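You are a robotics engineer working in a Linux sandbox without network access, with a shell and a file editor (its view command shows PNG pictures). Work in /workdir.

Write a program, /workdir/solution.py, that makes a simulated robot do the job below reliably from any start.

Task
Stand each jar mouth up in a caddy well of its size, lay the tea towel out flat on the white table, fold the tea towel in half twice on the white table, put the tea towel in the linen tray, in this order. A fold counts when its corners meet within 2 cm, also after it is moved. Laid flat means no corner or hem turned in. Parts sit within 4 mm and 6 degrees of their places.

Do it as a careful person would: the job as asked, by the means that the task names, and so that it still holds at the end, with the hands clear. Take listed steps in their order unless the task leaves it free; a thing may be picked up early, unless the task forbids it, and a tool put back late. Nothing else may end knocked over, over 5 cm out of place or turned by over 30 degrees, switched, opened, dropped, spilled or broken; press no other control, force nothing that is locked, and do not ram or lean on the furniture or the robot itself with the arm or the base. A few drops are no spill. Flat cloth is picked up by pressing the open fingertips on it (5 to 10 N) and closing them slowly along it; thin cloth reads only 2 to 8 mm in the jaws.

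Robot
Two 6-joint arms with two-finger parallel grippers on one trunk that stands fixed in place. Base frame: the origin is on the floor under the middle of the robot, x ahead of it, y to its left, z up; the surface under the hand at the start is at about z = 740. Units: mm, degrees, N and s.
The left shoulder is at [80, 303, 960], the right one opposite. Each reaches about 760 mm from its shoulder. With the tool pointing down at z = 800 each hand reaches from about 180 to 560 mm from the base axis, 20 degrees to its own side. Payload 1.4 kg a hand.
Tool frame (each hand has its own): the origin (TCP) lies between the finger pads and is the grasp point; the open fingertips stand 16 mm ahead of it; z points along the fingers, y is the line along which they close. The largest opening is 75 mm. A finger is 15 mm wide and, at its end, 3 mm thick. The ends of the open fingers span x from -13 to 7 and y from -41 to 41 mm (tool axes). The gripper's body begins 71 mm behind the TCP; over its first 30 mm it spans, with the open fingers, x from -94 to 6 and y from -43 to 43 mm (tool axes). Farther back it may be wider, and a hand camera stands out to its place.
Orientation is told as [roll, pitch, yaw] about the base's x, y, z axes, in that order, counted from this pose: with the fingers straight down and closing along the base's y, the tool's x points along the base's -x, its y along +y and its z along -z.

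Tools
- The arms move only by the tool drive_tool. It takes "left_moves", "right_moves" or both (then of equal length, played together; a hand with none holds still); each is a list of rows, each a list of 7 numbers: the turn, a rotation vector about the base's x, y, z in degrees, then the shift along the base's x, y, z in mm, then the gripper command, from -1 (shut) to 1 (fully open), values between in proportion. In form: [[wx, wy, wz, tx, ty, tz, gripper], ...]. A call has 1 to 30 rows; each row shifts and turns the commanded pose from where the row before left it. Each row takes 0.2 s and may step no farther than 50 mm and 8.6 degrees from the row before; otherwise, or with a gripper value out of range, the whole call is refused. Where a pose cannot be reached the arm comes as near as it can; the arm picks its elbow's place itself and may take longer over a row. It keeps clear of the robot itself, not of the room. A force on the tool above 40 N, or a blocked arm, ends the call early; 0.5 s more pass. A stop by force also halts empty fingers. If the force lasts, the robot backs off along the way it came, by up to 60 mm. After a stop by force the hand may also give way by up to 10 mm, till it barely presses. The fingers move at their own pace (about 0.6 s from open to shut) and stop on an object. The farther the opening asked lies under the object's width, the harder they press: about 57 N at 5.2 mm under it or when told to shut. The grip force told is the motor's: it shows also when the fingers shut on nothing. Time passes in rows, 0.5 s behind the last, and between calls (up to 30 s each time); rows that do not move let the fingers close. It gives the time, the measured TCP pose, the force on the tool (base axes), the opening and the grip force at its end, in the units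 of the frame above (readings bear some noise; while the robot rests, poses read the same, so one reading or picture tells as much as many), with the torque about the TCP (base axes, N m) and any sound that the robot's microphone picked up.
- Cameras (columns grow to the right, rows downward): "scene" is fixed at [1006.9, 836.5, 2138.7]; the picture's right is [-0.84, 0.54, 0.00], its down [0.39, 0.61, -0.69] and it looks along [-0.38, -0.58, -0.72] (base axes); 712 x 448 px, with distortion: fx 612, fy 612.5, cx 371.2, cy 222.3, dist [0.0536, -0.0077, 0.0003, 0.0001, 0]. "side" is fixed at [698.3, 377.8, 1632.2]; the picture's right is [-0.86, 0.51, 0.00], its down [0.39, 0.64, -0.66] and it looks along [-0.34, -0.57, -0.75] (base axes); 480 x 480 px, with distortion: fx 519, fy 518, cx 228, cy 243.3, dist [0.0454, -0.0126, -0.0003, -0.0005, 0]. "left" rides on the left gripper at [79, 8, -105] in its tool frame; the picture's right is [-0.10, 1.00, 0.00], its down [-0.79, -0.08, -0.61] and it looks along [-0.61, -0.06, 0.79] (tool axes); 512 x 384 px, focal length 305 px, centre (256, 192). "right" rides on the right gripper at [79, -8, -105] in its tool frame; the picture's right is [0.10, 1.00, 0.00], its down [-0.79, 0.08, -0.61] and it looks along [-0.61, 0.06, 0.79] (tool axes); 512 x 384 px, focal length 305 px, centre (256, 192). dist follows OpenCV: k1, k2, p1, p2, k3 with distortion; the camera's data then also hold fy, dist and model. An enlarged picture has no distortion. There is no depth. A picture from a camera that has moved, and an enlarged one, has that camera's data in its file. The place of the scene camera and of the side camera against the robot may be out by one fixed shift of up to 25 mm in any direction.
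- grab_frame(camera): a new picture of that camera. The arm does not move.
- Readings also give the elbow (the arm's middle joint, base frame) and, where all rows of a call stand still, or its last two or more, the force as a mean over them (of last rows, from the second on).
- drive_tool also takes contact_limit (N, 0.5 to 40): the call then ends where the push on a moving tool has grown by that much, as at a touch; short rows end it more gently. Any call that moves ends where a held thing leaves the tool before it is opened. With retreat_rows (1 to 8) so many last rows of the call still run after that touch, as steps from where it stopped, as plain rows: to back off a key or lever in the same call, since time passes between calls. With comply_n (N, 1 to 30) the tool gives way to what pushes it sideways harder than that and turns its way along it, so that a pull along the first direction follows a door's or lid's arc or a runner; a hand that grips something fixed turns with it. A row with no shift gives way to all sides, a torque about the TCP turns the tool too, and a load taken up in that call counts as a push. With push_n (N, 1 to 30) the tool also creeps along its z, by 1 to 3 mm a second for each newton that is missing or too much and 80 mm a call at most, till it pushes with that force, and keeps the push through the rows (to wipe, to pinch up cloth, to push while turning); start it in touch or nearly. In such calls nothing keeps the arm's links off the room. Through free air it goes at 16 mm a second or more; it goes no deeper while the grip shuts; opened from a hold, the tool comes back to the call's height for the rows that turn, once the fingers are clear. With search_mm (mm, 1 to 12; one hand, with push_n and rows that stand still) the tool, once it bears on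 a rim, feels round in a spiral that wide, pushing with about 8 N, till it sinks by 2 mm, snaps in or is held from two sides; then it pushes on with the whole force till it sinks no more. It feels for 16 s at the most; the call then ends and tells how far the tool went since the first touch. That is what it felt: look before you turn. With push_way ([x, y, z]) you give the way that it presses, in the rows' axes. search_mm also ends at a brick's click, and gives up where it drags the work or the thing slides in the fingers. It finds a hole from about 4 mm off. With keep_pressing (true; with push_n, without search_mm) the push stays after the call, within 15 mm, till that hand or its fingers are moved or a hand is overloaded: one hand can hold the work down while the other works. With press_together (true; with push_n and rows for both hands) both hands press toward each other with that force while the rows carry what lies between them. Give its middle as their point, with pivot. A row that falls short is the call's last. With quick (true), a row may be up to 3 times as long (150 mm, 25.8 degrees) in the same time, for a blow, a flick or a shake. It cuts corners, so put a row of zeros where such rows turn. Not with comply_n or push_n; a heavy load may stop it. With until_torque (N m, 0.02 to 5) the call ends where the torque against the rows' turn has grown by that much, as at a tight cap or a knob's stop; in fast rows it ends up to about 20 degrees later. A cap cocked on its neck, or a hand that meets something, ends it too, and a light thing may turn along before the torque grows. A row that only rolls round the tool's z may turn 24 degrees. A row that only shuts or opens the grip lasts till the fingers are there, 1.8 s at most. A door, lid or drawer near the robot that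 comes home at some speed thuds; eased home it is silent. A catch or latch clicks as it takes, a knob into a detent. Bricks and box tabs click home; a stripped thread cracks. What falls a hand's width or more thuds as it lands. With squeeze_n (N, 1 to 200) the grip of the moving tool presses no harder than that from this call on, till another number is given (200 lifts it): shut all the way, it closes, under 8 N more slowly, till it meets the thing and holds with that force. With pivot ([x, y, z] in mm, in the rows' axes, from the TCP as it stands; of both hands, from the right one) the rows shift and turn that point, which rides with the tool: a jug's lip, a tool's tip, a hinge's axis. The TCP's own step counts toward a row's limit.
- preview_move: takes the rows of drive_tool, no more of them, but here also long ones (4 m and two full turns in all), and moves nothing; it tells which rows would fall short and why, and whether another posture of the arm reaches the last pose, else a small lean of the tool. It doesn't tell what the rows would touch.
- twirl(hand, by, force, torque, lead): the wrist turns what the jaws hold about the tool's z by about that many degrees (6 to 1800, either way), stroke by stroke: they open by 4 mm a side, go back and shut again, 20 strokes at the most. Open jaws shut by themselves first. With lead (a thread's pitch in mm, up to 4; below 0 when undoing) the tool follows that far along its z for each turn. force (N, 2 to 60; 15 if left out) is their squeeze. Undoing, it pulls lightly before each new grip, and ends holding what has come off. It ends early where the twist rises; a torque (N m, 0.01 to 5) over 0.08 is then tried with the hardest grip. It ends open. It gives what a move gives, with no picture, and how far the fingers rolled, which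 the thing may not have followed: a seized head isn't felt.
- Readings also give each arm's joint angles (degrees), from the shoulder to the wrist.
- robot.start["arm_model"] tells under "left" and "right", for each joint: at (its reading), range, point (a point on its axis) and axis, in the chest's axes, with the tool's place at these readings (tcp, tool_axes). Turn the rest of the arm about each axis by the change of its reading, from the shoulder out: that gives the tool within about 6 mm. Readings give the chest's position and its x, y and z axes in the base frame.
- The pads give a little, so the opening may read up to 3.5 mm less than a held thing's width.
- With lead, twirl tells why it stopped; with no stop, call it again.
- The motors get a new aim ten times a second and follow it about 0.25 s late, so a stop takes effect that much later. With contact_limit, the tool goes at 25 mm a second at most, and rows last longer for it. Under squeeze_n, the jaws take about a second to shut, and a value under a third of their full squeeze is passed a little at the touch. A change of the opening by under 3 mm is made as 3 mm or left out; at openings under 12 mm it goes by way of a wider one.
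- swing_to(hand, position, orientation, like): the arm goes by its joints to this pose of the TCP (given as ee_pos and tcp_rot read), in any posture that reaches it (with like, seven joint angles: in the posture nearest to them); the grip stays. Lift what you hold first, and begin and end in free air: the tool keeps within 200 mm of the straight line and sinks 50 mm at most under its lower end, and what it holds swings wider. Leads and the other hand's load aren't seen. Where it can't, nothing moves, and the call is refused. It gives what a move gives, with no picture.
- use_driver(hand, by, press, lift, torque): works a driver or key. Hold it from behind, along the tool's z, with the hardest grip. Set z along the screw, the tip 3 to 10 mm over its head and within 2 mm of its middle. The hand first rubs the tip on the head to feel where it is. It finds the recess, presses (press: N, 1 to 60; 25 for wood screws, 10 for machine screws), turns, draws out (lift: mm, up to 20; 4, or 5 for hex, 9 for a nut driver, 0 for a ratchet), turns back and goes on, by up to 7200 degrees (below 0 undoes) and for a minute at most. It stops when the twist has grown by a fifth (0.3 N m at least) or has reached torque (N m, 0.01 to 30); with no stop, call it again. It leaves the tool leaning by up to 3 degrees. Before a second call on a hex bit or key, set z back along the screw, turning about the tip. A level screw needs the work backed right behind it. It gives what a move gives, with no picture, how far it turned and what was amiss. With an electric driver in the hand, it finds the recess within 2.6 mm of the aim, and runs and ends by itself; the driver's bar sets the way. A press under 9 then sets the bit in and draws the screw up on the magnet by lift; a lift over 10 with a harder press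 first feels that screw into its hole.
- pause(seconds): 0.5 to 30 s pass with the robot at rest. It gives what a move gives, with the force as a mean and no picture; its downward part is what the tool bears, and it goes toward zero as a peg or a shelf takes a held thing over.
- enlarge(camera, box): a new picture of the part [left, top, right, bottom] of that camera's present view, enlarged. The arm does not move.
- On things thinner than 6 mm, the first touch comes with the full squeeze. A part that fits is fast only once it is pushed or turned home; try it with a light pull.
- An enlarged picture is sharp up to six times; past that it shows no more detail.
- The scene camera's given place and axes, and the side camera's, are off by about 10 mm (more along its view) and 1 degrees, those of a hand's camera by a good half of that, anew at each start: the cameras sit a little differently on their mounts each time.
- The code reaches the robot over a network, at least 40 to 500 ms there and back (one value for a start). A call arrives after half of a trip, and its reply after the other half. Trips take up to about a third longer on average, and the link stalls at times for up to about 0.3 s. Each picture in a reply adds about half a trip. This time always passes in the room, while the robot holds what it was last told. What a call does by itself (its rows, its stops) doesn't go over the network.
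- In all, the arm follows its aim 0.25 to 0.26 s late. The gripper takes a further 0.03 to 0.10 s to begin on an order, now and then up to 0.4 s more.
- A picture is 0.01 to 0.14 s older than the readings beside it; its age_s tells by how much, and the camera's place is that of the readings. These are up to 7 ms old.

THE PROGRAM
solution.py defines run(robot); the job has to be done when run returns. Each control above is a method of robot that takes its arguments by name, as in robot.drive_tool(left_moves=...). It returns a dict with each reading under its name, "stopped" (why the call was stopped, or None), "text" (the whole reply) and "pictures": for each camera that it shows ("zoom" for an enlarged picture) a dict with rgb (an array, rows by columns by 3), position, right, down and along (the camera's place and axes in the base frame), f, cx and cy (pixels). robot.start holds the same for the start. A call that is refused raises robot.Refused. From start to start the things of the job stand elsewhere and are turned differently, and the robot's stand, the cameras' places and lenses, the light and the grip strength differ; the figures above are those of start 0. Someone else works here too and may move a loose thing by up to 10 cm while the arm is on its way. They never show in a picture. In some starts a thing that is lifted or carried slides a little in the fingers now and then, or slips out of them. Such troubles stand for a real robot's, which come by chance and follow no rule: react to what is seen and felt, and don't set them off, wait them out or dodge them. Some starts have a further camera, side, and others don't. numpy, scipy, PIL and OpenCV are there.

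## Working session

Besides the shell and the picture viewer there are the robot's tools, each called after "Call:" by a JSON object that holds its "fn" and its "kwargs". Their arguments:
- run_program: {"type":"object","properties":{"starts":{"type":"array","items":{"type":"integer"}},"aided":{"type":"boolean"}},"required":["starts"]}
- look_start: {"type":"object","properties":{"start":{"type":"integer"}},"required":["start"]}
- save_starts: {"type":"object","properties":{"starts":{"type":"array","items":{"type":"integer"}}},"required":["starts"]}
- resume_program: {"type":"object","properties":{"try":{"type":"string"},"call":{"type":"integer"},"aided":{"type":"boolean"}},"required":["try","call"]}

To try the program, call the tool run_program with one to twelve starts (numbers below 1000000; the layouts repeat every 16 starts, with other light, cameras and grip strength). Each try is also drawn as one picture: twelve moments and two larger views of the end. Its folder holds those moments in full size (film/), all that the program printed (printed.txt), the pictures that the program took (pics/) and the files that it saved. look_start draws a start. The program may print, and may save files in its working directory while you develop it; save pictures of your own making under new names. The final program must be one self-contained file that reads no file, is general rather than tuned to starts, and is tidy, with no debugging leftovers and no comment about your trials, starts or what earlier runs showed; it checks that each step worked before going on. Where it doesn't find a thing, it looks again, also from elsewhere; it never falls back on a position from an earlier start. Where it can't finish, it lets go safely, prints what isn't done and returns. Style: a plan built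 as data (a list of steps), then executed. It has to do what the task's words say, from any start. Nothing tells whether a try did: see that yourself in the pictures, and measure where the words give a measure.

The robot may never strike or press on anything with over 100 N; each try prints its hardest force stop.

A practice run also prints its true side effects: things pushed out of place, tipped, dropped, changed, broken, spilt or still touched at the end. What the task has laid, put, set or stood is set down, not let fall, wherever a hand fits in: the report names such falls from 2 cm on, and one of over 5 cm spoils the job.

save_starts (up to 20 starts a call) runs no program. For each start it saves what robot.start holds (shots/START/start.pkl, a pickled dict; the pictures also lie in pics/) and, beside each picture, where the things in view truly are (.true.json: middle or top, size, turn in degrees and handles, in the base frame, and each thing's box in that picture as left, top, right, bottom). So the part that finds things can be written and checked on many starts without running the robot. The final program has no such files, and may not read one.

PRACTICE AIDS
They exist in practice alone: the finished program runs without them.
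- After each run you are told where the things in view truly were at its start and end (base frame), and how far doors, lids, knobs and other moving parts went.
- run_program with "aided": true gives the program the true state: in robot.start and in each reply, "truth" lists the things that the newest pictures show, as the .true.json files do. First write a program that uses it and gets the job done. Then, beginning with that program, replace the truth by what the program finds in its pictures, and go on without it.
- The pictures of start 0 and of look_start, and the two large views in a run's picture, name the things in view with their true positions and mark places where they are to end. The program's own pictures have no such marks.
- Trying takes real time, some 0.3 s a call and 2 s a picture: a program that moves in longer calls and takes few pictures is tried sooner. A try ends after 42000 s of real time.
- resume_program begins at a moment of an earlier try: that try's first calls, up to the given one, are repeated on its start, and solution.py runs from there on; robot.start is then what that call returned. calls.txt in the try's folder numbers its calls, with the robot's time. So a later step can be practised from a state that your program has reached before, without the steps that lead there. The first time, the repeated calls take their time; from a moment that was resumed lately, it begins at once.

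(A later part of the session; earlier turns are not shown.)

```bash
cd /workdir; cat src/72_towel_haul.py
```

```text
# ------------------------------------------------------------------------------- hauling the towel

HOVER, NEAR, LOOSE_HOLD = 70.0, 20.0, 20.0
HAND_ANGLES = [np.arange(-75, 76, 15) * DEG, np.arange(-70, 91, 10) * DEG, np.arange(-60, 61, 15) * DEG]
SUBSTEPS, TOP = 6, 4


@dataclass
class Pinch:
    """How the fingers take up cloth and put it down.

    They come down this far open, with their middle `lead` outward of the point at which they meet,
    which lies `depth` inside the cloth. They press with `force`, the outer finger lower by the angle
    `cant`, and stay open by `bulk` at least when they have caught enough. `strictness` tells how much
    the direction in which they close matters, `firmness` how much their slant does and `within` how
    much the place does. They draw the cloth over the table by `drag` and let go at the height `drop`,
    opening as far as at first or to `parting`.
    """
    opening: float
    lead: float
    strictness: float
    within: float
    drop: float
    depth: float = 35.0
    drag: float = 70.0
    force: float = 4.0
    bulk: float = 1.4
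    cant: float = 0.0
    firmness: float = 1.0
    parting: float | None = None


CORNER_PINCH = Pinch(opening=54, lead=27, strictness=3, within=6, drop=28, cant=2.5 * DEG)
TOP_LAYER_PINCH = Pinch(opening=42, lead=0, strictness=3, within=4, drop=25)
MIDDLE_PINCH = Pinch(opening=48, lead=0, strictness=6, within=2.5, drop=13, drag=120, force=7)
DOUBLE_CORNER_PINCH = Pinch(opening=64, lead=32, strictness=6, within=3, drop=20, force=6, bulk=1, cant=3.2 * DEG, firmness=5)
CREASE_PINCH = Pinch(opening=72, lead=0, strictness=12, within=2.5, drop=10, drag=140, force=8, cant=-3 * DEG)
HOOK = Pinch(opening=46, lead=0, strictness=12, within=1.5, drop=14, cant=58 * DEG, firmness=15, parting=14)
RESTING_TOUCH = Pinch(opening=14, lead=0, strictness=0.1, within=15, drop=0, force=2)
WIDE_TOUCH = Pinch(opening=70, lead=0, strictness=30, within=8, drop=0, force=5, firmness=30)
NUDGE = Pinch(opening=37, lead=0, strictness=40, within=2.5, drop=0, force=12, firmness=30)
SCOOP = Pinch(opening=40, lead=0, strictness=12, within=5, drop=16, force=2, cant=58 * DEG, firmness=15, parting=22)


@dataclass
class Pull:
    """What one hand does with the towel.

    The fingers meet at the first point of the track, let go at its last point and then move on by
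    `sweep`. `outward` is the heading of the line of the fingers that is wanted at each point, and
    `flips` are the ways round that the hand may be. By `mark` its camera checks the first point.
    """
    arm: Arm
    kind: Pinch
    track: np.ndarray
    outward: np.ndarray
    sweep: np.ndarray
    mark: Patch | None = None
    flips: tuple = (0.0, np.pi)
    tilt: np.ndarray | float = 0.0
    roll: np.ndarray | float = 0.0

    def attitude(self, outward, tilt, roll, flip, twist, lean, cant):
        wanted = turn_about(2, outward + np.pi / 2 + twist) @ turn_about(0, self.kind.cant + tilt) @ turn_about(2, flip + roll)
        return wanted @ turn_about(0, cant) @ attitude(0, lean)


def cheapest_sequence(costs, axes, weight):
    """The cheapest way through one grid of costs after the other; steps cost their square.

    It never moves along the first axis. Returns the cost and the values of the axes on the way.
    """
    totals = [costs[0]]
    for cost in costs[1:]:
        total = totals[-1]
        for index, axis in enumerate(axes[1:], 1):
            steps = weight * (axis[:, None] - axis) ** 2
            total = np.moveaxis((np.moveaxis(total, index, -1)[..., None] + steps).min(axis=-2), -1, index)
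        totals.append(total + cost)
    grid = np.stack(np.meshgrid(*axes, indexing="ij"), axis=-1).reshape(-1, len(axes))
    way = [grid[totals[-1].argmin()]]
    for total in totals[-2::-1]:
        steps = np.where(grid[:, 0] == way[0][0], weight * norm(grid - way[0]) ** 2, np.inf)
        way.insert(0, grid[(total.ravel() + steps).argmin()])
    return totals[-1].min(), np.array(way)


class Haul:
    """One or two hands pinch the towel, take it along their tracks and let go of it.

    A hand's path has a station every SUBSTEPS: over the first point of its track, at each point,
    at the end of the sweep and over that.
    """

    def __init__(self, station, *pulls):
        self.station, self.rig, self.room = station, station.rig, station.room
        self.pulls, self.arms = {pull.arm: pull for pull in pulls}, [pull.arm for pull in pulls]
        self.paths, costs = {}, {}
        for pull in pulls * len(pulls):
            costs[pull.arm], self.paths[pull.arm] = self.steer(pull)
            self.cost = sum(costs.values())
            if self.cost > 1e3 or len(self.paths) == len(pulls) and self.mutual_gap > 20:
                return
        self.cost += 1e3 * (self.mutual_gap < 8)

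    def gap(self, arm, joints, other, index):
        return gap_between(arm, joints, other, self.paths[other][index], [self.pulls[a].kind.opening for a in (arm, other)])

    @property
    def mutual_gap(self):
        arm, other = self.arms[0], self.arms[-1]
        return np.inf if arm is other else self.gap(arm, self.paths[arm], other, slice(None)).min()

    def steer(self, pull):
        """The cost and the joint path of the best attitudes of a hand along its track."""
        arm, other, kind = pull.arm, self.rig.other(pull.arm), pull.kind
        spot, beyond = pull.track[0] + kind.lead * heading(pull.outward[0]), pull.track[-1] + pull.sweep
        tips = np.vstack([spot + HOVER * UP, spot, pull.track[1:], beyond, beyond + HOVER * UP])
        wanted = np.pad(np.column_stack(np.broadcast_arrays(pull.outward, pull.tilt, pull.roll)), ((1, 2), (0, 0)), mode="edge")
        axes, costs = [np.array(pull.flips), *HAND_ANGLES], []
        flip, twist, lean, cant = np.meshgrid(*axes, indexing="ij")
        for index, tip in enumerate(tips):
            joints = arm.reach_tip(tip, pull.attitude(*wanted[index], flip, twist, lean, cant))
            margin = 6 + 2 * arm.slack(joints) / DEG
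            usable = (margin > 6) & ((index != 1) | (cant == 0))
            for opening in np.linspace(kind.opening, 0, 4 if index == 1 else 1):
                margin[usable] = np.minimum(margin[usable], self.room.clearance(arm, joints[usable], opening) - 4)
            usable &= margin > 0
            if not usable.any():
                return np.inf, None
            if other in self.paths:
                gaps = self.gap(arm, joints[usable], other, index * SUBSTEPS)
                margin[usable] = np.minimum(margin[usable], np.maximum(gaps - 14, (gaps - 14) / 6))
            posture = kind.strictness * twist ** 2 + kind.firmness * (cant ** 2 + 0.3 * lean ** 2)
            posture *= 3 if index in (1, len(tips) - 3) else 0.3
            costs.append(np.where(usable, 3 * np.exp(-np.maximum(margin, -20) / 7) + posture, 1e4))
        cost, angles = cheapest_sequence(costs, axes, 2.0)
        stations = np.arange(len(tips)) * SUBSTEPS
        steps = resample(np.column_stack([tips, wanted, angles]), stations, np.arange(stations[-1] + 1))
        path = arm.reach_tip(steps[:, :3], pull.attitude(*steps[:, 3:].T))
        is_sound = (arm.slack(path).min() > -2.5 * DEG and abs(np.diff(path, axis=0)).max() < 20 * DEG
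                    and self.room.clearance(arm, path, kind.opening).min() > 2)
        return cost + 1e3 * (not is_sound), path

    def posture(self, arm, station, shift=0.0):
        """An arm's posture at a station of its path, with the hand shifted."""
        return arm.shift_tip(self.paths[arm][station * SUBSTEPS - (station < 0)], shift)

    @property
    def turn(self):
        """The angle by which the haul turns the towel."""
        one, *others = self.pulls.values()
        headings = bearing(one.track - others[0].track) if others else one.outward
        return headings[-1] - headings[0]

    @property
    def lay(self):
        """The way in which the haul lays the towel down."""
        track = self.pulls[self.arms[-1]].track
        return unit(at_height(track[-1] - track[-3], 0.0))

    def hover(self, arms):
        for arm in arms:
            arm.opening = self.pulls[arm].kind.opening
            self.station.travel(arm, self.paths[arm][0], rest=2)

    def sight(self, arm):
        """How far the cloth lies beside where a hand expects it, as far as its camera can tell."""
        mark = self.pulls[arm].mark
        if not mark:
            return np.zeros(3)
        view = self.station.look(self.station.cameras[arm.name])
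        findings = [replace(mark, corner=mark.corner + rise * UP).locate(view) for rise in range(-9, 10, 3)]
        match, shift = max(findings, key=lambda finding: finding[0])
        return shift * (match > 0.6)

    def shift(self, arm, shift, first=0):
        self.paths[arm][first:] = arm.shift_tip(self.paths[arm][first:], shift)

    def approach(self, towel):
        station = self.station
        station.park(*[arm for arm in station.arms if arm not in self.arms] or self.arms[1:])
        self.hover(self.arms)
        if any(map(towel.has_moved, station.watch(surroundings(towel.outline, 60)))):
            raise Trouble("the tea towel has been moved")
        for arm in self.arms:
            self.shift(arm, self.sight(arm))

    def press(self, arms, force):
        """Presses open fingertips on their spots; those that come down beside them try again."""
        shifts = {arm: np.zeros(3) for arm in arms}
        for attempt in range(4):
            self.rig.follow({arm: straight(arm, arm.joints, self.posture(arm, 1, shift + NEAR * UP))
                             for arm, shift in shifts.items()}, speed=0.4, rest=0)
            self.rig.follow({arm: [self.posture(arm, 1, shift - 3 * UP)] for arm, shift in shifts.items()},
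                            speed=0.15, press=force, rest=2)
            misses = {arm: at_height(arm.tip - arm.tip_at(self.posture(arm, 1)), 0.0) for arm in shifts}
            shifts = {arm: shifts[arm] - 0.8 * miss for arm, miss in misses.items()
                      if norm(miss) > self.pulls[arm].kind.within + attempt}
            if not shifts:
                return

    def shut(self, aims, opening=0.0):
        """Closes jaws at some aims, going on when the gathering cloth is taken for a slip."""
        for _ in range(3):
            with suppress(Slip):
                self.rig.send({arm: [aim] * 2 for arm, aim in aims.items()}, [opening] * 2)
                return

    def clamp(self, arm, posture, share):
        """Shuts a hand that lies on its side, lowering it by a share of its opening towards the lower finger."""
        across = arm.pose[1][:, 1]
        with suppress(Slip):
            self.rig.follow({arm: [arm.shift_tip(posture, -share * arm.opening * np.sign(across[2]) * across)]}, speed=0.15, opening=4.0)
        self.shut({arm: arm.aim})

    def lift(self, arms, height):
        with suppress(Slip):
            self.rig.follow({arm: [arm.shift_tip(arm.joints, height * UP)] for arm in arms}, rest=2)

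    def gather(self, arms, kind):
        """Closes pressed fingers slowly along the cloth, keeping up the push."""
        aims = {}
        for arm in arms:
            tool = arm.pose[1]
            line = at_height(tool[:, 1], 0.0) * (tool[:, 1] @ heading(self.pulls[arm].outward[0]))
            canted = arm.reach_tip(arm.tip, tilted(0.6 * kind.cant * line) @ tool)
            aims[arm] = arm.aim + np.outer(np.linspace(0.3, 1, 5), arm.shift_tip(canted, -kind.lead * line) - arm.joints)
        with suppress(Slip):
            self.rig.send(aims, np.linspace(kind.opening, LOOSE_HOLD, 5))
        for opening in (LOOSE_HOLD, 0.0):
            self.shut({arm: aim[-1] for arm, aim in aims.items()}, opening)

    def pinch(self, arms):
        """Takes up the cloth, trying again and harder where the fingers catch too little."""
        kind = self.pulls[arms[0]].kind
        for attempt in range(4):
            self.press(arms, kind.force + 1.5 * attempt)
            self.gather(arms, kind)
            self.lift(arms, 10)
            arms = [arm for arm in arms if arm.width < kind.bulk]
            if not arms:
                return
            self.rig.follow({arm: [self.posture(arm, 1, NEAR * UP)] for arm in arms}, speed=0.3)
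            self.rig.set_jaws(dict.fromkeys(arms, kind.opening))
        raise Trouble("the fingers do not catch the towel")

    def advance(self, first, last, speed=0.6):
        """Follows a part of the paths; cloth that slips from one hand in the air is still laid down by the other."""
        parts = {arm: path[first:last + 1] for arm, path in self.paths.items()}
        try:
            self.rig.follow(parts, speed, rest=2)
        except Slip:
            reached = first + sum(norm(part - arm.joints) for arm, part in parts.items()).argmin()
            if reached < 2.5 * SUBSTEPS:
                raise
            self.advance(reached, last, speed)

    def span(self, index):
        return norm(np.subtract(*(arm.tip_at(path[index]) for arm, path in self.paths.items())))

    def stretch(self, first, last):
        """Parts the hands along their paths till the cloth holds them back, and keeps them that far apart."""
        one, two = self.arms
        steps = int(np.clip(np.ceil((self.span(last) - self.span(first)) / 35), 1, last - first))
        for index in np.linspace(first, last, steps + 1)[1:].round().astype(int):
            self.advance(index, index, speed=0.3)
            if self.span(index) - norm(one.tip - two.tip) > 22:
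                break
        inward = unit(two.tip - one.tip) * max(self.span(last) - norm(one.tip - two.tip), 0) / 2
        self.shift(one, inward, last)
        self.shift(two, -inward, last)

    def carry(self):
        first, top = 2 * SUBSTEPS, (TOP + 1) * SUBSTEPS
        if len(self.arms) == 2:
            self.advance(first, top)
            first = top + SUBSTEPS
            self.stretch(top, first)
        self.advance(first, -2 * SUBSTEPS - 1)
        self.rig.settle({arm: self.posture(arm, -2) for arm in self.arms}, within=6, tries=1)

    def release(self, arms):
        self.rig.set_jaws({arm: self.pulls[arm].kind.parting or self.pulls[arm].kind.opening for arm in arms})
        self.rig.follow({arm: self.paths[arm][-2 * SUBSTEPS:] for arm in arms}, speed=0.35)

    def rise(self):
        """Takes the fingertips straight up off the cloth."""
        with suppress(Slip):
            self.rig.follow({arm: arm.shift_tip(np.tile(arm.joints, (3, 1)), np.outer([15, 40, HOVER], UP))
                             for arm in self.arms}, speed=0.4)

    def run(self, towel):
        self.approach(towel)
        self.pinch(self.arms)
        self.carry()
        self.release(self.arms)


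class Hooking(Haul):
    """The second hand lifts a corner of the towel, so that the first can put a finger under all layers,
    run it along the edge and shut on it there."""

    def run(self, towel):
        hook, helper = self.arms
        self.approach(towel)
        self.pinch([helper])
        for first, last, speed in ((2, 3, 0.4), (3, 6, 0.2)):
            self.advance(first * SUBSTEPS, last * SUBSTEPS, speed)
            self.rig.settle({hook: self.posture(hook, last)}, within=HOOK.within, tries=3)
        self.clamp(hook, self.posture(hook, 6), 0.3)
        self.rig.follow({helper: self.paths[helper][6 * SUBSTEPS:-2 * SUBSTEPS]}, speed=0.3)
        self.release([helper])
        if hook.width < HOOK.bulk:
            raise Trouble("the finger does not get under the towel")


class Doubling(Haul):
    """Lifts the halved towel by its middle line. A pinch at its open side would take the top layer alone,
    so the first hand hooks it there; the second then pinches the crease."""

    def __init__(self, station, hook, pinch, hooking):
        super().__init__(station, hook, pinch)
        self.hooking, self.cost = hooking, self.cost + hooking.cost

    def gather(self, arms, kind):
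        """The stiff crease is pushed up into an arch, and that is gripped clear of the table."""
        (arm,) = arms
        with suppress(Slip):
            self.rig.send({arm: [arm.aim] * 5}, np.linspace(kind.opening, kind.opening / 2, 5))
        raised = arm.shift_tip(arm.joints, 10 * UP)
        with suppress(Slip):
            self.rig.follow({arm: [(arm.joints + raised) / 2]})
            self.rig.settle({arm: raised}, within=3, tries=3)
        self.shut({arm: arm.aim})

    def run(self, towel):
        hook, helper = self.arms
        self.station.park(helper)
        self.hover([hook])
        self.hooking.shift(hook, self.sight(hook))
        self.hooking.run(towel)
        self.hover([helper])
        self.shift(helper, self.sight(helper))
        self.pinch([helper])
        self.carry()
        self.release([hook])
        self.release([helper])


class Towing(Haul):
    """The hand lies on its side, runs its lower finger over the table under the second crease and draws the towel by that."""

    def run(self, towel):
        (arm,) = self.arms
        self.approach(towel)
        self.press([arm], SCOOP.force)
        self.rig.follow({arm: self.paths[arm][SUBSTEPS:2 * SUBSTEPS + 1]}, speed=0.12, press=SCOOP.force, rest=2, sliding=True)
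        self.clamp(arm, arm.joints, 0.45)
        if arm.width < SCOOP.bulk:
            raise Trouble("the finger does not get under the towel")
        self.advance(3 * SUBSTEPS, -2 * SUBSTEPS - 1, speed=0.4)
        self.rig.settle({arm: self.posture(arm, -2)}, within=4, tries=2)
        self.release([arm])


class Slide(Haul):
    """Fingertips that rest on the towel move all its layers over the table together."""

    def run(self, towel):
        force = self.pulls[self.arms[0]].kind.force
        self.approach(towel)
        self.press(self.arms, force)
        self.rig.follow({arm: path[SUBSTEPS:-2 * SUBSTEPS] for arm, path in self.paths.items()},
                        speed=0.4, press=force, rest=2, sliding=True)
        self.rise()


class Nudge(Haul):
    """One finger pins the layers that stick out, while the other draws the uppermost one towards it."""

    def run(self, towel):
        self.approach(towel)
        self.press(self.arms, NUDGE.force)
        with suppress(Slip):
            self.rig.send({arm: [arm.aim] * 3 for arm in self.arms}, NUDGE.opening - np.linspace(0, 16, 4)[1:])
        self.rise()


@dataclass
class Option:
    """A haul that is not worked out yet, with a rough cost."""
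    cost: float
    pulls: list
    make: Callable = Haul

    def __lt__(self, other):
        return self.cost < other.cost


def best_haul(station, options, enough=5):
    """The best of the first few options that the arms can carry out."""
    found = []
    for option in sorted(options):
        haul = option.make(station, *option.pulls)
        if haul.cost < 1e3:
            found.append((option.cost + haul.cost, haul))
        if len(found) == enough:
            break
    return min(found, key=lambda pair: pair[0], default=(0, None))[1]
```

```bash
cd /workdir; cat src/74_towel_steps.py src/80_plan.py
```

```text
# -------------------------------------------------------------- spreading, folding and putting away

GRIP_INWARD, SLIDE_LAG = 13.0, 7 * DEG
CREASE_ROLL, DRAG_COSTS = 14.0, ({70: 0, 30: 4, -10: 10}, {-70: 0})
TRUE_CORNER, ALIGNED = 7.0, 11.0
HOOK_ABOVE = np.array([25, 21, 18, 16, 15, 15, 14, 10, 7, 5, 5])
HOOK_AHEAD = np.array([13, 13, 10, 8, 8, 8, 8, 10, 14, 18, 18])
HOOK_TILT = np.array([0, 2, 16, 26, 26, 26, 26, 26, 20, 14, 12]) * DEG
HOOK_ROLL = np.array([0, 0, 18, 45, 65, 65, 65, 67, 73, 82, 85]) * DEG


def reach_cost(room, arm, points):
    """Roughly how awkward it is for a hand to work at some points."""
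    radius = norm((points - arm.base)[..., :2])
    free = [room.free_space(at_height(points, z)) - needed for z, needed in ((TABLE_Z + 50, 25), (TRUNK_BOTTOM + 25, 35))]
    return 3 * np.exp(-np.min([*free, (625 - radius) / 3, (radius - 190) / 2], axis=0).clip(min=-200) / 15)


def working_cost(room, arms, points):
    """Roughly how awkward it is for one or two hands to work at their points at the same time."""
    cost = sum(reach_cost(room, arm, spots) for arm, spots in zip(arms, points))
    if len(arms) == 2:
        forearms = ([(spots + share * (arm.base - spots))[..., :2] for share in (0, 0.22, 0.45)]
                    for arm, spots in zip(arms, points))
        cost += 3 * np.exp((140 - np.min([norm(a - b) for a, b in itertools.product(*forearms)], axis=0)) / 35)
        line, middle = points[0] - points[1], (points[0] + points[1]) / 2
        best_line = np.pi / 2 - 0.7 * bearing(middle)
        cost += (wrap(bearing(line) - best_line, np.pi) * 600 / (norm(line) + 1)) ** 2
    return cost


def hook_cost(arm, point, inward):
    """How awkward it is for a hand to lie on its side at a point, with its fingers pointing `inward`."""
    spoke = (point - arm.base)[..., :2]
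    beyond = np.minimum(abs(norm(spoke) - 455) - 160, 200)
    return (wrap(arm.side * (bearing(spoke) - bearing(inward)) - 66 * DEG) / (12 * DEG)) ** 2 + 4 * np.exp(beyond / 25)


def far_cost(arm, point, line, reach):
    """How awkward it is to pinch along a line beyond `reach`, where the hand has to lean, which it can only across that line."""
    spoke = at_height(point - arm.base, 0.0)
    return 3 * np.exp(np.minimum(norm(spoke) - reach - 100 * norm(np.cross(unit(spoke), unit(line))), 200) / 25)


def crowding_cost(gaps):
    """How awkward it is for the towel to lie with such gaps between its outline and all else."""
    return 3 * np.exp((12.0 - gaps.min(axis=-1).astype(float)) / 15)


def best_places(room, outline, facing, cost_of, count=5):
    """Poses (cost, middle, axes) for a shape on the table: clear of all else, and little turned.

    The outline is given in the shape's own axes, which now have the heading `facing`. `cost_of`
    is handed a function that places such points in all poses, and gives the further cost of each.
    """
    middles, axes = table_points(room.table, 20), turn_about(2, np.arange(0, 360, 10) * DEG)
    middles = middles[room.open_table(middles) > 70]

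    def placed(points):
        return middles[:, None, None] + at_height(points, 0.0) @ np.swapaxes(axes, 1, 2)

    grid = Grid(room.table.middle, 800, 5)
    gaps = sample(np.float32(room.open_table(at_height(grid.points, TABLE_Z))), grid.to_cells(placed(outline)), -300)
    costs = crowding_cost(gaps) + 1.5 * wrap(bearing(axes[..., 0]) - facing) ** 2 + cost_of(placed)
    for _ in range(count if len(middles) else 0):
        spot, turn = np.unravel_index(costs.argmin(), costs.shape)
        yield costs[spot, turn], middles[spot], axes[turn]
        costs[np.outer(norm(middles - middles[spot]) < 50, axes[:, :, 0] @ axes[turn, :, 0] > 0.9)] = np.inf


def laying_track(start, end, way, hang, kind):
    """Lifts cloth that hangs this far clear of the table, halts there, then trails it down taut along `way`."""
    heights = [hang + 20, hang - 6, *kind.drop + (hang - kind.drop) * np.array([0.78, 0.45, 0.04, 0])]
    descent = end - np.outer([1, 0.94, 0.6, 0.32, 0.1, 0], (hang + kind.drag) * way) + np.outer(heights, UP)
    rise = np.array([[0, 0], [0.02, 0.12], [0.22, 0.45], [0.58, 0.8], [1, 1]])
    return np.vstack([start + (descent[0] - start) * rise[:, [0, 0, 1]], descent])


def round_shoulder(arm, track):
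    """The track with its rise bent round an arm's shoulder, and the angle by which the arm swivels."""
    ends, track = at_height(track[[0, TOP]] - arm.base, 0.0), track.copy()
    swivels, radii = (np.interp([0.28, 0.62], (0, 1), values) for values in (bearing(ends), norm(ends)))
    track[2:TOP] = at_height(arm.base + heading(swivels) * np.maximum(radii, 390)[:, None], track[2:TOP, 2] + 30)
    return track, np.diff(bearing(ends))[0]


def laying_pulls(arms, kind, grips, outwards, along, track, way, span=None):
    """The pulls that take a held line along a track and turn it across `way`, and a cost for crossed arms."""
    track, swivel = round_shoulder(arms[0], track) if len(arms) == 1 else (track, 0.0)
    places, turn = (grips - grips.mean(axis=0)) @ along, swivel + wrap(bearing(left_of(way)) - bearing(along) - swivel)
    parted = places * span / np.ptp(places) if span else places
    turns, is_past_top = np.interp(np.arange(len(track)), [1, TOP], [0, turn]), np.arange(len(track)) > TOP
    line = heading(bearing(along) + turns)
    pulls = [Pull(arm, kind, track + line * np.where(is_past_top, late, early)[:, None], bearing(outward) + turns,
                  (12 if span else 28) * way + 6 * np.sign(late) * line[-1] + 11 * UP)
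             for arm, outward, early, late in zip(arms, outwards, places, parted)]
    return pulls, np.exp(5 * (line @ unit(arms[0].base - arms[-1].base)).max())


def lays(station, grips, outwards, along, size, kind, span=None, hook=None):
    """Ways to pinch the towel at some points, lift it and lay it on the table with the held line leading.

    The cloth comes to lie left of that line, which runs `along`, and is expected to have this size,
    along the line and across it. With a `span`, two hands pull it taut and part by that much at most.
    `hook` is the number of the hand that lies on its side, if one does.
    """
    room, front, options = station.room, size[1] / 2, []
    hang = np.hypot(size[1], size[0] / 2 * (len(grips) == 1)) - (18 if kind is MIDDLE_PINCH else GRIP_INWARD)
    ahead, behind = max(0.3 * kind.drag, 0), max(0.7 * kind.drag, -60)
    outline = rectangle_outline((front + (ahead + behind) / 2, size[0] / 2), 0, 40, None, 0).points + [(ahead - behind) / 2, 0, 0]

    def cost_of(arms, placed):
        sides = np.linspace(-0.5, 0.5, len(arms)) * (span or np.ptp(grips @ along))
        stops = [placed([(x, y) for x in (front, -front, front - hang - kind.drag)]) for y in sides]
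        cost, ends = working_cost(room, arms, stops).sum(axis=-1), placed([(front - 15, 0), (15 - front, 0)])
        if hook is not None:
            cost += hook_cost(arms[hook], stops[hook], stops[1 - hook] - stops[hook]).mean(axis=-1)
        elif kind is not MIDDLE_PINCH and (size[0] > size[1] or len(arms) == 1):
            cost += 2 * working_cost(room, station.arms, [ends, ends[..., ::-1, :]]).min(axis=-1)
        return cost

    for arms in itertools.permutations(station.arms, len(grips)):
        if hook is not None and arms[hook].side * (grips[hook] - grips[1 - hook])[1] < 0:
            continue
        for placing, middle, axes in best_places(room, outline, bearing(along) - np.pi / 2, partial(cost_of, arms)):
            way = axes[:, 0]
            track = laying_track(grips.mean(axis=0), middle + (front - 18) * way, way, hang, kind)
            pulls, crossing = laying_pulls(arms, kind, grips, outwards, along, track, way, span)
            options.append(Option(working_cost(room, arms, grips) + placing + crossing, pulls))
    return options


def corner_grip(towel, end, along, inward, depth):
    """Where to pinch the corner from which a hem runs `along`."""
    x, y = np.array([along, inward]) @ (towel.points - end).T
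    across = y[(abs(x - depth) < 8) & (y > -25)].min(initial=25) + GRIP_INWARD
    return end + across * inward + along * (x[(abs(y - across) < 6) & (x > -25)].min(initial=25) + depth)


def spreads_by_ends(station, grips, outwards, length, kind):
    """Ways to hang the towel from the ends of a hem of about this length, and to lay it down."""
    size = (TOWEL_LENGTH, TOWEL_WIDTH) if length > TOWEL_WIDTH + 15 else (TOWEL_WIDTH, TOWEL_LENGTH)
    return lays(station, grips, outwards, unit(grips[1] - grips[0]), size, kind, size[0] - 2 * kind.depth + 25)


def hem_spreads(station, towel, hem, drag):
    """Ways to open the towel by the top layer at the ends of a straight stretch of its outline."""
    along, kind = unit(hem.end - hem.start), replace(TOP_LAYER_PINCH, drag=drag)
    grips = np.array([corner_grip(towel, point, way * along, left_of(along), kind.depth) for point, way in ((hem.start, 1), (hem.end, -1))])
    return spreads_by_ends(station, grips, (-along, along), norm(hem.end - hem.start), kind)


def corner_spreads(station, first, second, drag):
    """Ways to open the towel by two true corners, if a hem runs from the first to the second with the cloth on its left."""
    line, kind, hems = second.corner - first.corner, replace(CORNER_PINCH, drag=drag), np.array([first.hems, second.hems[::-1]])
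    if not (220 < norm(line) < 1.05 * TOWEL_LENGTH and (hems[:, 0] @ unit(line) * [1, -1] > 0.85).all()):
        return []
    grips = at_height([first.corner, second.corner] + np.array([kind.depth, GRIP_INWARD]) @ hems, TABLE_Z)
    options = spreads_by_ends(station, grips, -hems[:, 0], norm(line), kind)
    for option in options:
        for pull, corner in zip(option.pulls, (first, second)):
            pull.mark = replace(corner, half=48)
    return options


def tip_spreads(station, towel, tips):
    """Ways to stretch the towel between two of its tips or, by one tip, to bring it within reach of both hands."""
    kind, outwards = replace(TOP_LAYER_PINCH, strictness=0.5), np.array([towel.outward(tip, 70) for tip in tips])
    grips = tips - kind.depth * outwards
    if len(tips) == 1:
        return lays(station, grips, outwards, left_of(outwards[0]), (TOWEL_WIDTH / 2, TOWEL_LENGTH), kind)
    return [option for order in ([0, 1], [1, 0]) for option in lays(
        station, grips[order], outwards[order], unit(grips[order[1]] - grips[order[0]]),
        (TOWEL_LENGTH + 50, TOWEL_WIDTH), kind, TOWEL_LENGTH + 45)]


def spreads(station, towel, corners, held):
    """Lists of ways to open the towel, the most promising first; they shun the points at which it was last held."""
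    def is_new(*points):
        return any(norm(held - point).min(initial=1e3) > 75 for point in points)

    ways = [(12 * (not is_new(first.corner, second.corner)), partial(corner_spreads, station, first, second))
            for first, second in itertools.permutations(corners, 2)]
    ways += [(10 + hem.flaw / 8, partial(hem_spreads, station, towel, hem)) for hem in towel.hems()
             if hem.alignment > 0.28 and 220 < norm(hem.end - hem.start) < 1.05 * TOWEL_LENGTH and is_new(hem.start, hem.end)]
    for drags in DRAG_COSTS:
        yield [replace(option, cost=option.cost + cost + drags[drag]) for cost, way in ways for drag in drags for option in way(drag)]
    pairs = sorted(itertools.combinations(towel.tips(), 2), key=lambda pair: -norm(pair[0] - pair[1]))
    for tips in [pair for pair in pairs if is_new(*pair)][:3] + [[tip] for tip in towel.tips()]:
        yield tip_spreads(station, towel, np.array(tips))


def middle_lines(corners):
    """The shorter middle line of an oblong, either way round: its ends, its direction and the size of the half."""
    sides = side_lengths(corners)
    for side in np.argsort(sides)[:2]:
        first, second, third, fourth = np.roll(corners, -side, axis=0)
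        ends = np.array([first + fourth, second + third]) / 2
        yield ends, unit(ends[1] - ends[0]), (sides[side], sides[side - 1] / 2)


def halvings(station, oblong):
    """Ways to halve the flat towel: lifted by its middle line and pulled taut, it hangs and lies down folded."""
    options = []
    for ends, along, size in middle_lines(oblong.corners):
        inwards, across = np.array([along, -along]), left_of(along)
        for option in lays(station, ends + 18 * inwards, [across] * 2, along, size, MIDDLE_PINCH, size[0] - 14):
            for pull, end, inward in zip(option.pulls, ends, inwards):
                pull.mark = Patch(at_height(end - 5 * CHECK * across, CLOTH_Z), np.array([across, inward]), oblong.pale, (5 * CHECK, 26))
            options.append(option)
    return options


def hook_pull(pull, pinch):
    """A pull made over for a hook. The crease forms ahead of it, and the other hand has cloth gathered in its jaws."""
    line = unit(at_height(pull.track - pinch.track, 0.0))
    ahead = left_of(line) * np.sign(left_of(line[-1]) @ pull.sweep)
    track = pull.track + np.outer(HOOK_ABOVE, UP) + HOOK_AHEAD[:, None] * ahead
    track[:2, 2] = TABLE_Z + np.array([27, 35])
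    sense = np.sign(left_of(line[-1]) @ ahead[-1])
    return Pull(pull.arm, HOOK, track, np.unwrap(bearing(line)), 45 * line[-1] + 14 * UP, tilt=HOOK_TILT, roll=-sense * HOOK_ROLL)


def hooking_pulls(hook, helper):
    """The pulls that bring a hook to the start of its own, from the corner that its mark counts from."""
    corner, (along, inward) = at_height(hook.mark.corner, TABLE_Z), hook.mark.hems
    axes, entry = np.array([along, inward, UP]), (corner - hook.track[0]) @ along + 70
    plough = [*[(entry, -80, 30)] * 2, (entry, -72, 3), (entry, 10, 3), (0.6 * entry, 6, 2), (0, 0, 0), (0, 0, 0)]
    peel = [(15, 52, 0), (15, 48, 12), *[(23, 30, 55)] * 3, (21, 30, 45), (17, 36, DOUBLE_CORNER_PINCH.drop)]
    outward = np.full(len(peel), bearing(-inward))
    return [Pull(hook.arm, HOOK, hook.track[0] + plough @ axes, outward, 0 * UP, flips=hook.flips),
            Pull(helper, DOUBLE_CORNER_PINCH, corner + peel @ axes, outward, 12 * UP - 10 * along, replace(hook.mark, spot=(26, 26)))]


def doublings(station, oblong):
    """Ways to fold the halved towel again by its middle line, laying it away from the robot with the hook's camera behind."""
    ends, along, size = max(middle_lines(oblong.corners), key=lambda line: -left_of(line[1])[0])
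    order, near, options, hooking = np.argsort(ends @ oblong.creases[0]), left_of(along), [], None
    edge, inward = ends[order[0]], unit(ends[order[1]] - ends[order[0]])
    mark = Patch(at_height(edge + 4 * CHECK * near, CLOTH_Z + 3), np.array([-near, inward]), oblong.pale, (4 * CHECK, 26))
    grips = ends + np.outer(np.array([28, 42])[order] * [1, -1], along) + CREASE_ROLL * near
    for drag, penalty in ((CREASE_PINCH.drag, 0), (70, 8)):
        for option in lays(station, grips, [near] * 2, along, size, replace(CREASE_PINCH, drag=drag), size[0] - 48, order[0]):
            pinch = replace(option.pulls[order[1]], mark=replace(mark, spot=(4 * CHECK, 140)))
            hook = replace(hook_pull(option.pulls[order[0]], pinch), mark=mark, flips=(np.pi * (near @ left_of(inward) < 0),))
            hooking = hooking or Hooking(station, *hooking_pulls(hook, pinch.arm))
            if hooking.cost > 1e3:
                return []
            options.append(Option(option.cost + penalty, [hook, pinch, hooking], Doubling))
    return options


def nudges(station, ledge, layers):
    """Ways to draw the uppermost of some layers out over a ledge."""
    top, pin = ledge.top, min(ledge.width - 5, 26)
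    spot = top.corner + [NUDGE.opening / 2 + 1.5 - pin, ledge.place] @ top.hems - layers * LAYER / 2 * UP
    pull = partial(Pull, kind=replace(NUDGE, cant=1.5 * DEG * layers), track=np.array([spot] * 2), sweep=10 * UP,
                   outward=np.full(2, bearing(-top.hems[0])), mark=replace(top, spot=(45, 45), half=42))
    return [Option(reach_cost(station.room, arm, spot), [pull(arm)], Nudge) for arm in station.arms]


def towings(station, oblong):
    """Ways to tow the folded towel over a long side of the tray and into it, by the middle of its second crease."""
    tray, front = station.room.tray, oblong.creases[-1]
    edge = at_height(oblong.middle + oblong.half[0] * front, station.room.floor(oblong.middle))
    way = tray.axes[:, 1] * np.sign(tray.axes[:, 1] @ (tray.middle - oblong.middle + 100 * front))
    start, end = edge - 35 * front, at_height(tray.middle, TRAY_FLOOR) + (oblong.half[0] - 12) * way
    curve = CubicHermiteSpline([0, 1], [start, end], norm(end - start) * np.array([front, way]))
    shares = [0, 0, 0.07, 0.15, 0.3, 0.47, 0.64, 0.79, 0.91, 1]
    track = curve(shares) + np.outer([19, 19, 24, 38, 47, 47, 46, 40, 30, SCOOP.drop], UP)
    track[0] += 40 * front
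    headings, tilts = np.unwrap(bearing(curve(shares, 1))), np.array([0, 0, 0, 0, -3, -8, -14, -20, -26, -30]) * DEG
    return [Option(reach_cost(station.room, arm, track).max(), [Pull(arm, SCOOP, track, headings, 8 * way + 14 * UP, tilt=tilts)], Towing)
            for arm in station.arms if np.ptp(headings) < 50 * DEG]


def halving_cost(station, placed):
    """How awkward it is to halve the flat towel."""
    spots = [placed([(x, 0)]) for x in (TOWEL_WIDTH / 2 - 20, 20 - TOWEL_WIDTH / 2)]
    return 2 * np.min([working_cost(station.room, arms, spots).sum(axis=-1) for arms in itertools.permutations(station.arms)], axis=0)


def towing_cost(station, placed):
    """How crooked the way into the tray is for the folded towel."""
    tray, middle, edge = station.room.tray, placed([(0, 0)])[..., 0, :], placed([(TOWEL_WIDTH / 4, 0)])[..., 0, :]
    onward = bearing(tray.middle - edge)
    return 25 * (wrap(onward - bearing(edge - middle)) ** 2 + wrap(onward - bearing(tray.axes[:, 1]), np.pi) ** 2)


def doubling_cost(offset, station, placed):
    """How awkward it is to fold the halved towel, whose upper layer lies off by `offset` along its own y.

    The fold shifts that layer towards the robot at the far corner, so it had best lie off the other way.
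    """
    costs = []
    for hook, helper in itertools.permutations(station.arms):
        spots = [(-70, 0), (55, 0), (55, 100), (-45, 140), (-110, 70), (-200, 80), (-200, -40), (-290, 80), (-290, -40)]
        edge, crease, beside, corner, entry, *hand = np.moveaxis(placed(spots * np.array([1, -hook.side])), -2, 0)
        inward, room_for_hand = crease - edge, station.room.free_space(at_height(hand, TABLE_Z + 75)).min(axis=0)
        costs.append(sum(hook_cost(hook, point, inward) / 2 for point in (edge, entry))
                     + far_cost(helper, crease, beside - crease, 545) + far_cost(helper, corner, inward, 510)
                     + sum(reach_cost(station.room, helper, point) for point in (crease, corner)) + 3 * np.exp((30 - room_for_hand) / 20))
    return np.min(costs, axis=0) + 1.2 * (abs(offset) + np.diff(placed([(0, offset), (0, 0)]), axis=-2)[..., 0, 0])


def resting_pulls(station, oblong, middles, turns):
    """Pulls that move the towel along with some middles and turns.

    One hand does it for four layers, which turn less than it does. A single layer is kept taut by its diagonal.
    """
    facing, half = bearing(oblong.axes[:, 0]), oblong.half - 25
    if len(oblong.creases) == 2:
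        yield from ([Pull(arm, WIDE_TOUCH, middles, facing + np.pi / 2 + 1.15 * turns, 10 * UP)] for arm in station.arms)
        return
    for angle in np.arange(0, 360, 15) * DEG if len(oblong.creases) else bearing(square([-1, 1]) * half).ravel():
        radius, headings = (half / (abs(heading(angle)[:2]) + 1e-6)).min(), facing + angle + turns
        spokes = heading(headings) * (radius + 5 * np.sign(np.arange(len(turns))))[:, None]
        yield [Pull(arm, RESTING_TOUCH, track, (headings + headings.mean() + np.pi) / 2, 10 * UP)
               for arm, track in zip(station.arms, [middles + spokes, middles - spokes])]


def better_places(station, oblong, ways, cost_of, gain):
    """Up to two poses (cost, middle, axes) in which the towel lies better for one of the `ways`, by `gain` at least."""
    def haul_cost(moved):
        haul = best_haul(station, sorted(ways(station, moved))[:8], enough=2)
        return haul.cost / 2 if haul else np.inf

    def placed(points):
        return oblong.middle + at_height(points, 0.0) @ oblong.axes.T

    outline, places, present = rectangle_outline(oblong.half, 0, 40, None, 0).points, [], haul_cost(oblong)
    limit = cost_of(station, placed) + min(crowding_cost(station.room.open_table(placed(outline))), 10) + present - gain
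    for cost, *pose in best_places(station.room, outline, bearing(oblong.axes[:, 0]), partial(cost_of, station), 30):
        if cost + min(present, 10) > limit or len(places) == 2:
            break
        cost += haul_cost(oblong.moved(*pose))
        places += [(cost, *pose)] * int(cost < limit)
    return places


def slides(station, oblong, places, part):
    """Ways to slide and turn the towel to one of some places, or a part of the way there."""
    room, options, shares = station.room, [], np.linspace(0, 1, 6)
    middle, facing, outline = oblong.middle, bearing(oblong.axes[:, 0]), rectangle_outline(oblong.half, 0, 40, None, 0).points
    for placing, goal, goal_axes in places:
        turn = np.clip(part * wrap(bearing(goal_axes[:, 0]) - facing), -95 * DEG, 95 * DEG)
        turns, middles = shares * (turn + np.clip(turn, -SLIDE_LAG, SLIDE_LAG)), middle + np.outer(part * shares, goal - middle)
        swept = middles[:, None] + outline @ np.swapaxes(turn_about(2, facing + turns), 1, 2)
        placing += 3 * np.exp(-room.open_table(swept).min() / 10)
        for pulls in resting_pulls(station, oblong, middles, turns):
            arms, tracks = [pull.arm for pull in pulls], [pull.track for pull in pulls]
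            crossing = np.exp(-5 * unit(tracks[0] - tracks[-1])[:, 1].min())
            options.append(Option(placing + crossing + working_cost(room, arms, tracks).max(), pulls, Slide))
    return sorted(options)[:40]


@dataclass
class Shape:
    """The creases of an oblong, its least and greatest short and long sides, and how ragged it may be."""
    creases: int
    least: tuple
    most: tuple
    raggedness: float

    def fits(self, towel, slack=0):
        return ((towel.sides + slack > self.least) & (towel.sides - slack < self.most)).all() and towel.raggedness - slack < self.raggedness


FLAT = Shape(0, (296, 374), (325, 404), 17)
HALVED = Shape(1, (175, 295), (205, 328), 20)
QUARTERED = Shape(2, (125, 165), (177, 215), 24)


class TowelWork:
    """The steps with the towel. After each haul it is looked at anew; its `ways` are kept as an Oblong wants them."""

    def __init__(self, station):
        self.station, self.held, self.ways, self.allowed_flaw = station, np.zeros((0, 3)), np.zeros((1, 3)), TRUE_CORNER

    @cached_property
    def towel(self):
        return see_towel(self.station, self.station.room.towel)

    @property
    def oblong(self):
        return Oblong(self.towel.corners, self.ways)

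    def true_corners(self):
        """The corners of the cloth that lie flat on the table, if it is open enough for them to be single layers."""
        found = single_corners(self.station, self.towel) if self.towel.area > 0.62 * TOWEL_AREA else []
        return [corner for corner, flaw in found if flaw < self.allowed_flaw]

    def lies_flat(self):
        if not FLAT.fits(self.towel) or len(self.true_corners()) < 4:
            return False
        self.ways = unit(sum(corner.pale for corner in self.true_corners()))[None]
        return True

    def is_folded(self, shape, slack=0):
        return len(self.ways) == shape.creases + 1 and shape.fits(self.towel, slack)

    def haul(self, choices):
        """Carries out the best haul from the first list of ways that has a feasible one; returns it if it goes through."""
        station, towel = self.station, self.towel
        haul = next(filter(None, (best_haul(station, options) for options in choices)), None)
        del self.towel
        if not haul:
            raise Trouble("the tea towel is out of reach")
        self.held, station.room.towel = np.zeros((0, 3)), table_points(station.room.table)[:, :2]
        try:
            haul.run(towel)
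        except Trouble:
            station.let_go()
            return None
        tracks = [pull.track[min(TOP + 2, len(pull.track) - 2):] for pull in haul.pulls.values()]
        self.held, self.ways = at_height([track[-1] for track in tracks], TABLE_Z), self.ways @ turn_about(2, -haul.turn)
        laid = surroundings(np.linspace(tracks[0], tracks[-1], 6), 70)[:, :2]
        station.room.towel = towel.footprint if isinstance(haul, Nudge) else laid
        return haul

    def haul_in_place(self, ways, cost_of, patience):
        """Carries out one of the `ways`, or else a slide, if the towel lies awkwardly for them."""
        station, oblong = self.station, self.oblong
        self.ways, slide = oblong.ways, partial(slides, station, oblong, better_places(station, oblong, ways, cost_of, 3.0 * 1.8 ** patience))
        return self.haul(choice() for choice in (partial(slide, 1), partial(slide, 0.5), partial(ways, station, oblong)))

    def fold(self, ways, cost_of, patience):
        haul = self.haul_in_place(ways, cost_of, patience)
        if haul and not isinstance(haul, Slide):
            self.ways = np.vstack([self.ways, haul.lay])

    def align(self, shape):
        """Nudges the top layer of the folded towel till it covers those under it, as long as that helps.

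        Returns the ledges that are left at the loose corners.
        """
        station, totals = self.station, []
        while self.is_folded(shape, slack=18):
            corners = self.oblong.loose_corners(station.room.floor(self.oblong.middle))
            ledges = [ledge for corner in corners for ledge in see_corner(station, corner).ledges()]
            widest = max(ledges, key=lambda ledge: ledge.width)
            totals.append(sum(ledge.width for ledge in ledges))
            options = nudges(station, widest, 2 ** shape.creases)
            if widest.width > ALIGNED and totals[-1] < min(totals[:-2], default=np.inf) - 3 and best_haul(station, options):
                self.haul([options])
            elif self.is_folded(shape) and widest.width < 21:
                return ledges
            else:
                break
        raise Trouble("the corners of the folded tea towel do not meet")

    def spread(self):
        for _ in range(10):
            if self.lies_flat():
                return
            corners, self.allowed_flaw = self.true_corners(), self.allowed_flaw + FLAT.fits(self.towel)
            self.haul(spreads(self.station, self.towel, corners, self.held))
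        if not self.lies_flat():
            raise Trouble("the tea towel does not come to lie flat")

    def halve(self):
        for attempt in range(5):
            if self.lies_flat():
                self.fold(halvings, halving_cost, attempt)
        if not self.is_folded(HALVED, slack=18):
            raise Trouble("the first fold does not come out")

    def quarter(self):
        for attempt in range(6):
            if len(self.ways) == 2:
                offset = sum(ledge.width * ledge.top.hems[0] for ledge in self.align(HALVED)) @ self.oblong.axes[:, 1]
                self.fold(doublings, partial(doubling_cost, np.clip(offset, -12, 12)), attempt)
        self.align(QUARTERED)

    def stow(self):
        station, room = self.station, self.station.room
        for attempt in range(9):
            locate_tray(station, station.overlook(station.arms, room.tray.middle + square_steps(240, 60)))
            if not self.is_folded(QUARTERED, slack=18):
                raise Trouble("the folds have come apart")
            if room.tray.outside(self.towel.outline).max() < 0:
                self.align(QUARTERED)
                return
            self.haul_in_place(towings, towing_cost, attempt)
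        raise Trouble("the tea towel does not lie within the tray")


# ---------------------------------------------------------------------------------------- the plan

@dataclass
class Step:
    """A part of the job. If it fails and has tries left, the work goes on `back` steps before it."""
    aim: str
    action: Callable
    tries: int = 1
    back: int = 0


def make_plan(station):
    towel = TowelWork(station)
    return [
        Step("find the things on the table", partial(survey, station), tries=3),
        Step("stand the jars in the caddy", partial(stand_jars, station)),
        Step("lay the tea towel out flat", towel.spread, tries=2),
        Step("fold the tea towel in half", towel.halve, tries=4, back=1),
        Step("fold the tea towel in half again", towel.quarter, tries=3, back=2),
        Step("put the tea towel in the linen tray", towel.stow, tries=3, back=3),
        Step("take the hands clear", station.park, tries=2),
    ]


def run(robot):
    station = Station(robot)
    plan, done = make_plan(station), 0
    while done < len(plan):
        step = plan[done]
        try:
            step.action()
            done += 1
        except (Trouble, ValueError, IndexError, cv2.error) as trouble:
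            step.tries -= 1
            with suppress(Trouble):
                station.let_go()
                station.park()
            if not step.tries:
                print(f"Not done: {'; '.join(step.aim for step in plan[done:-1] or plan[-1:])} ({trouble}).")
                return
            done -= step.back
```

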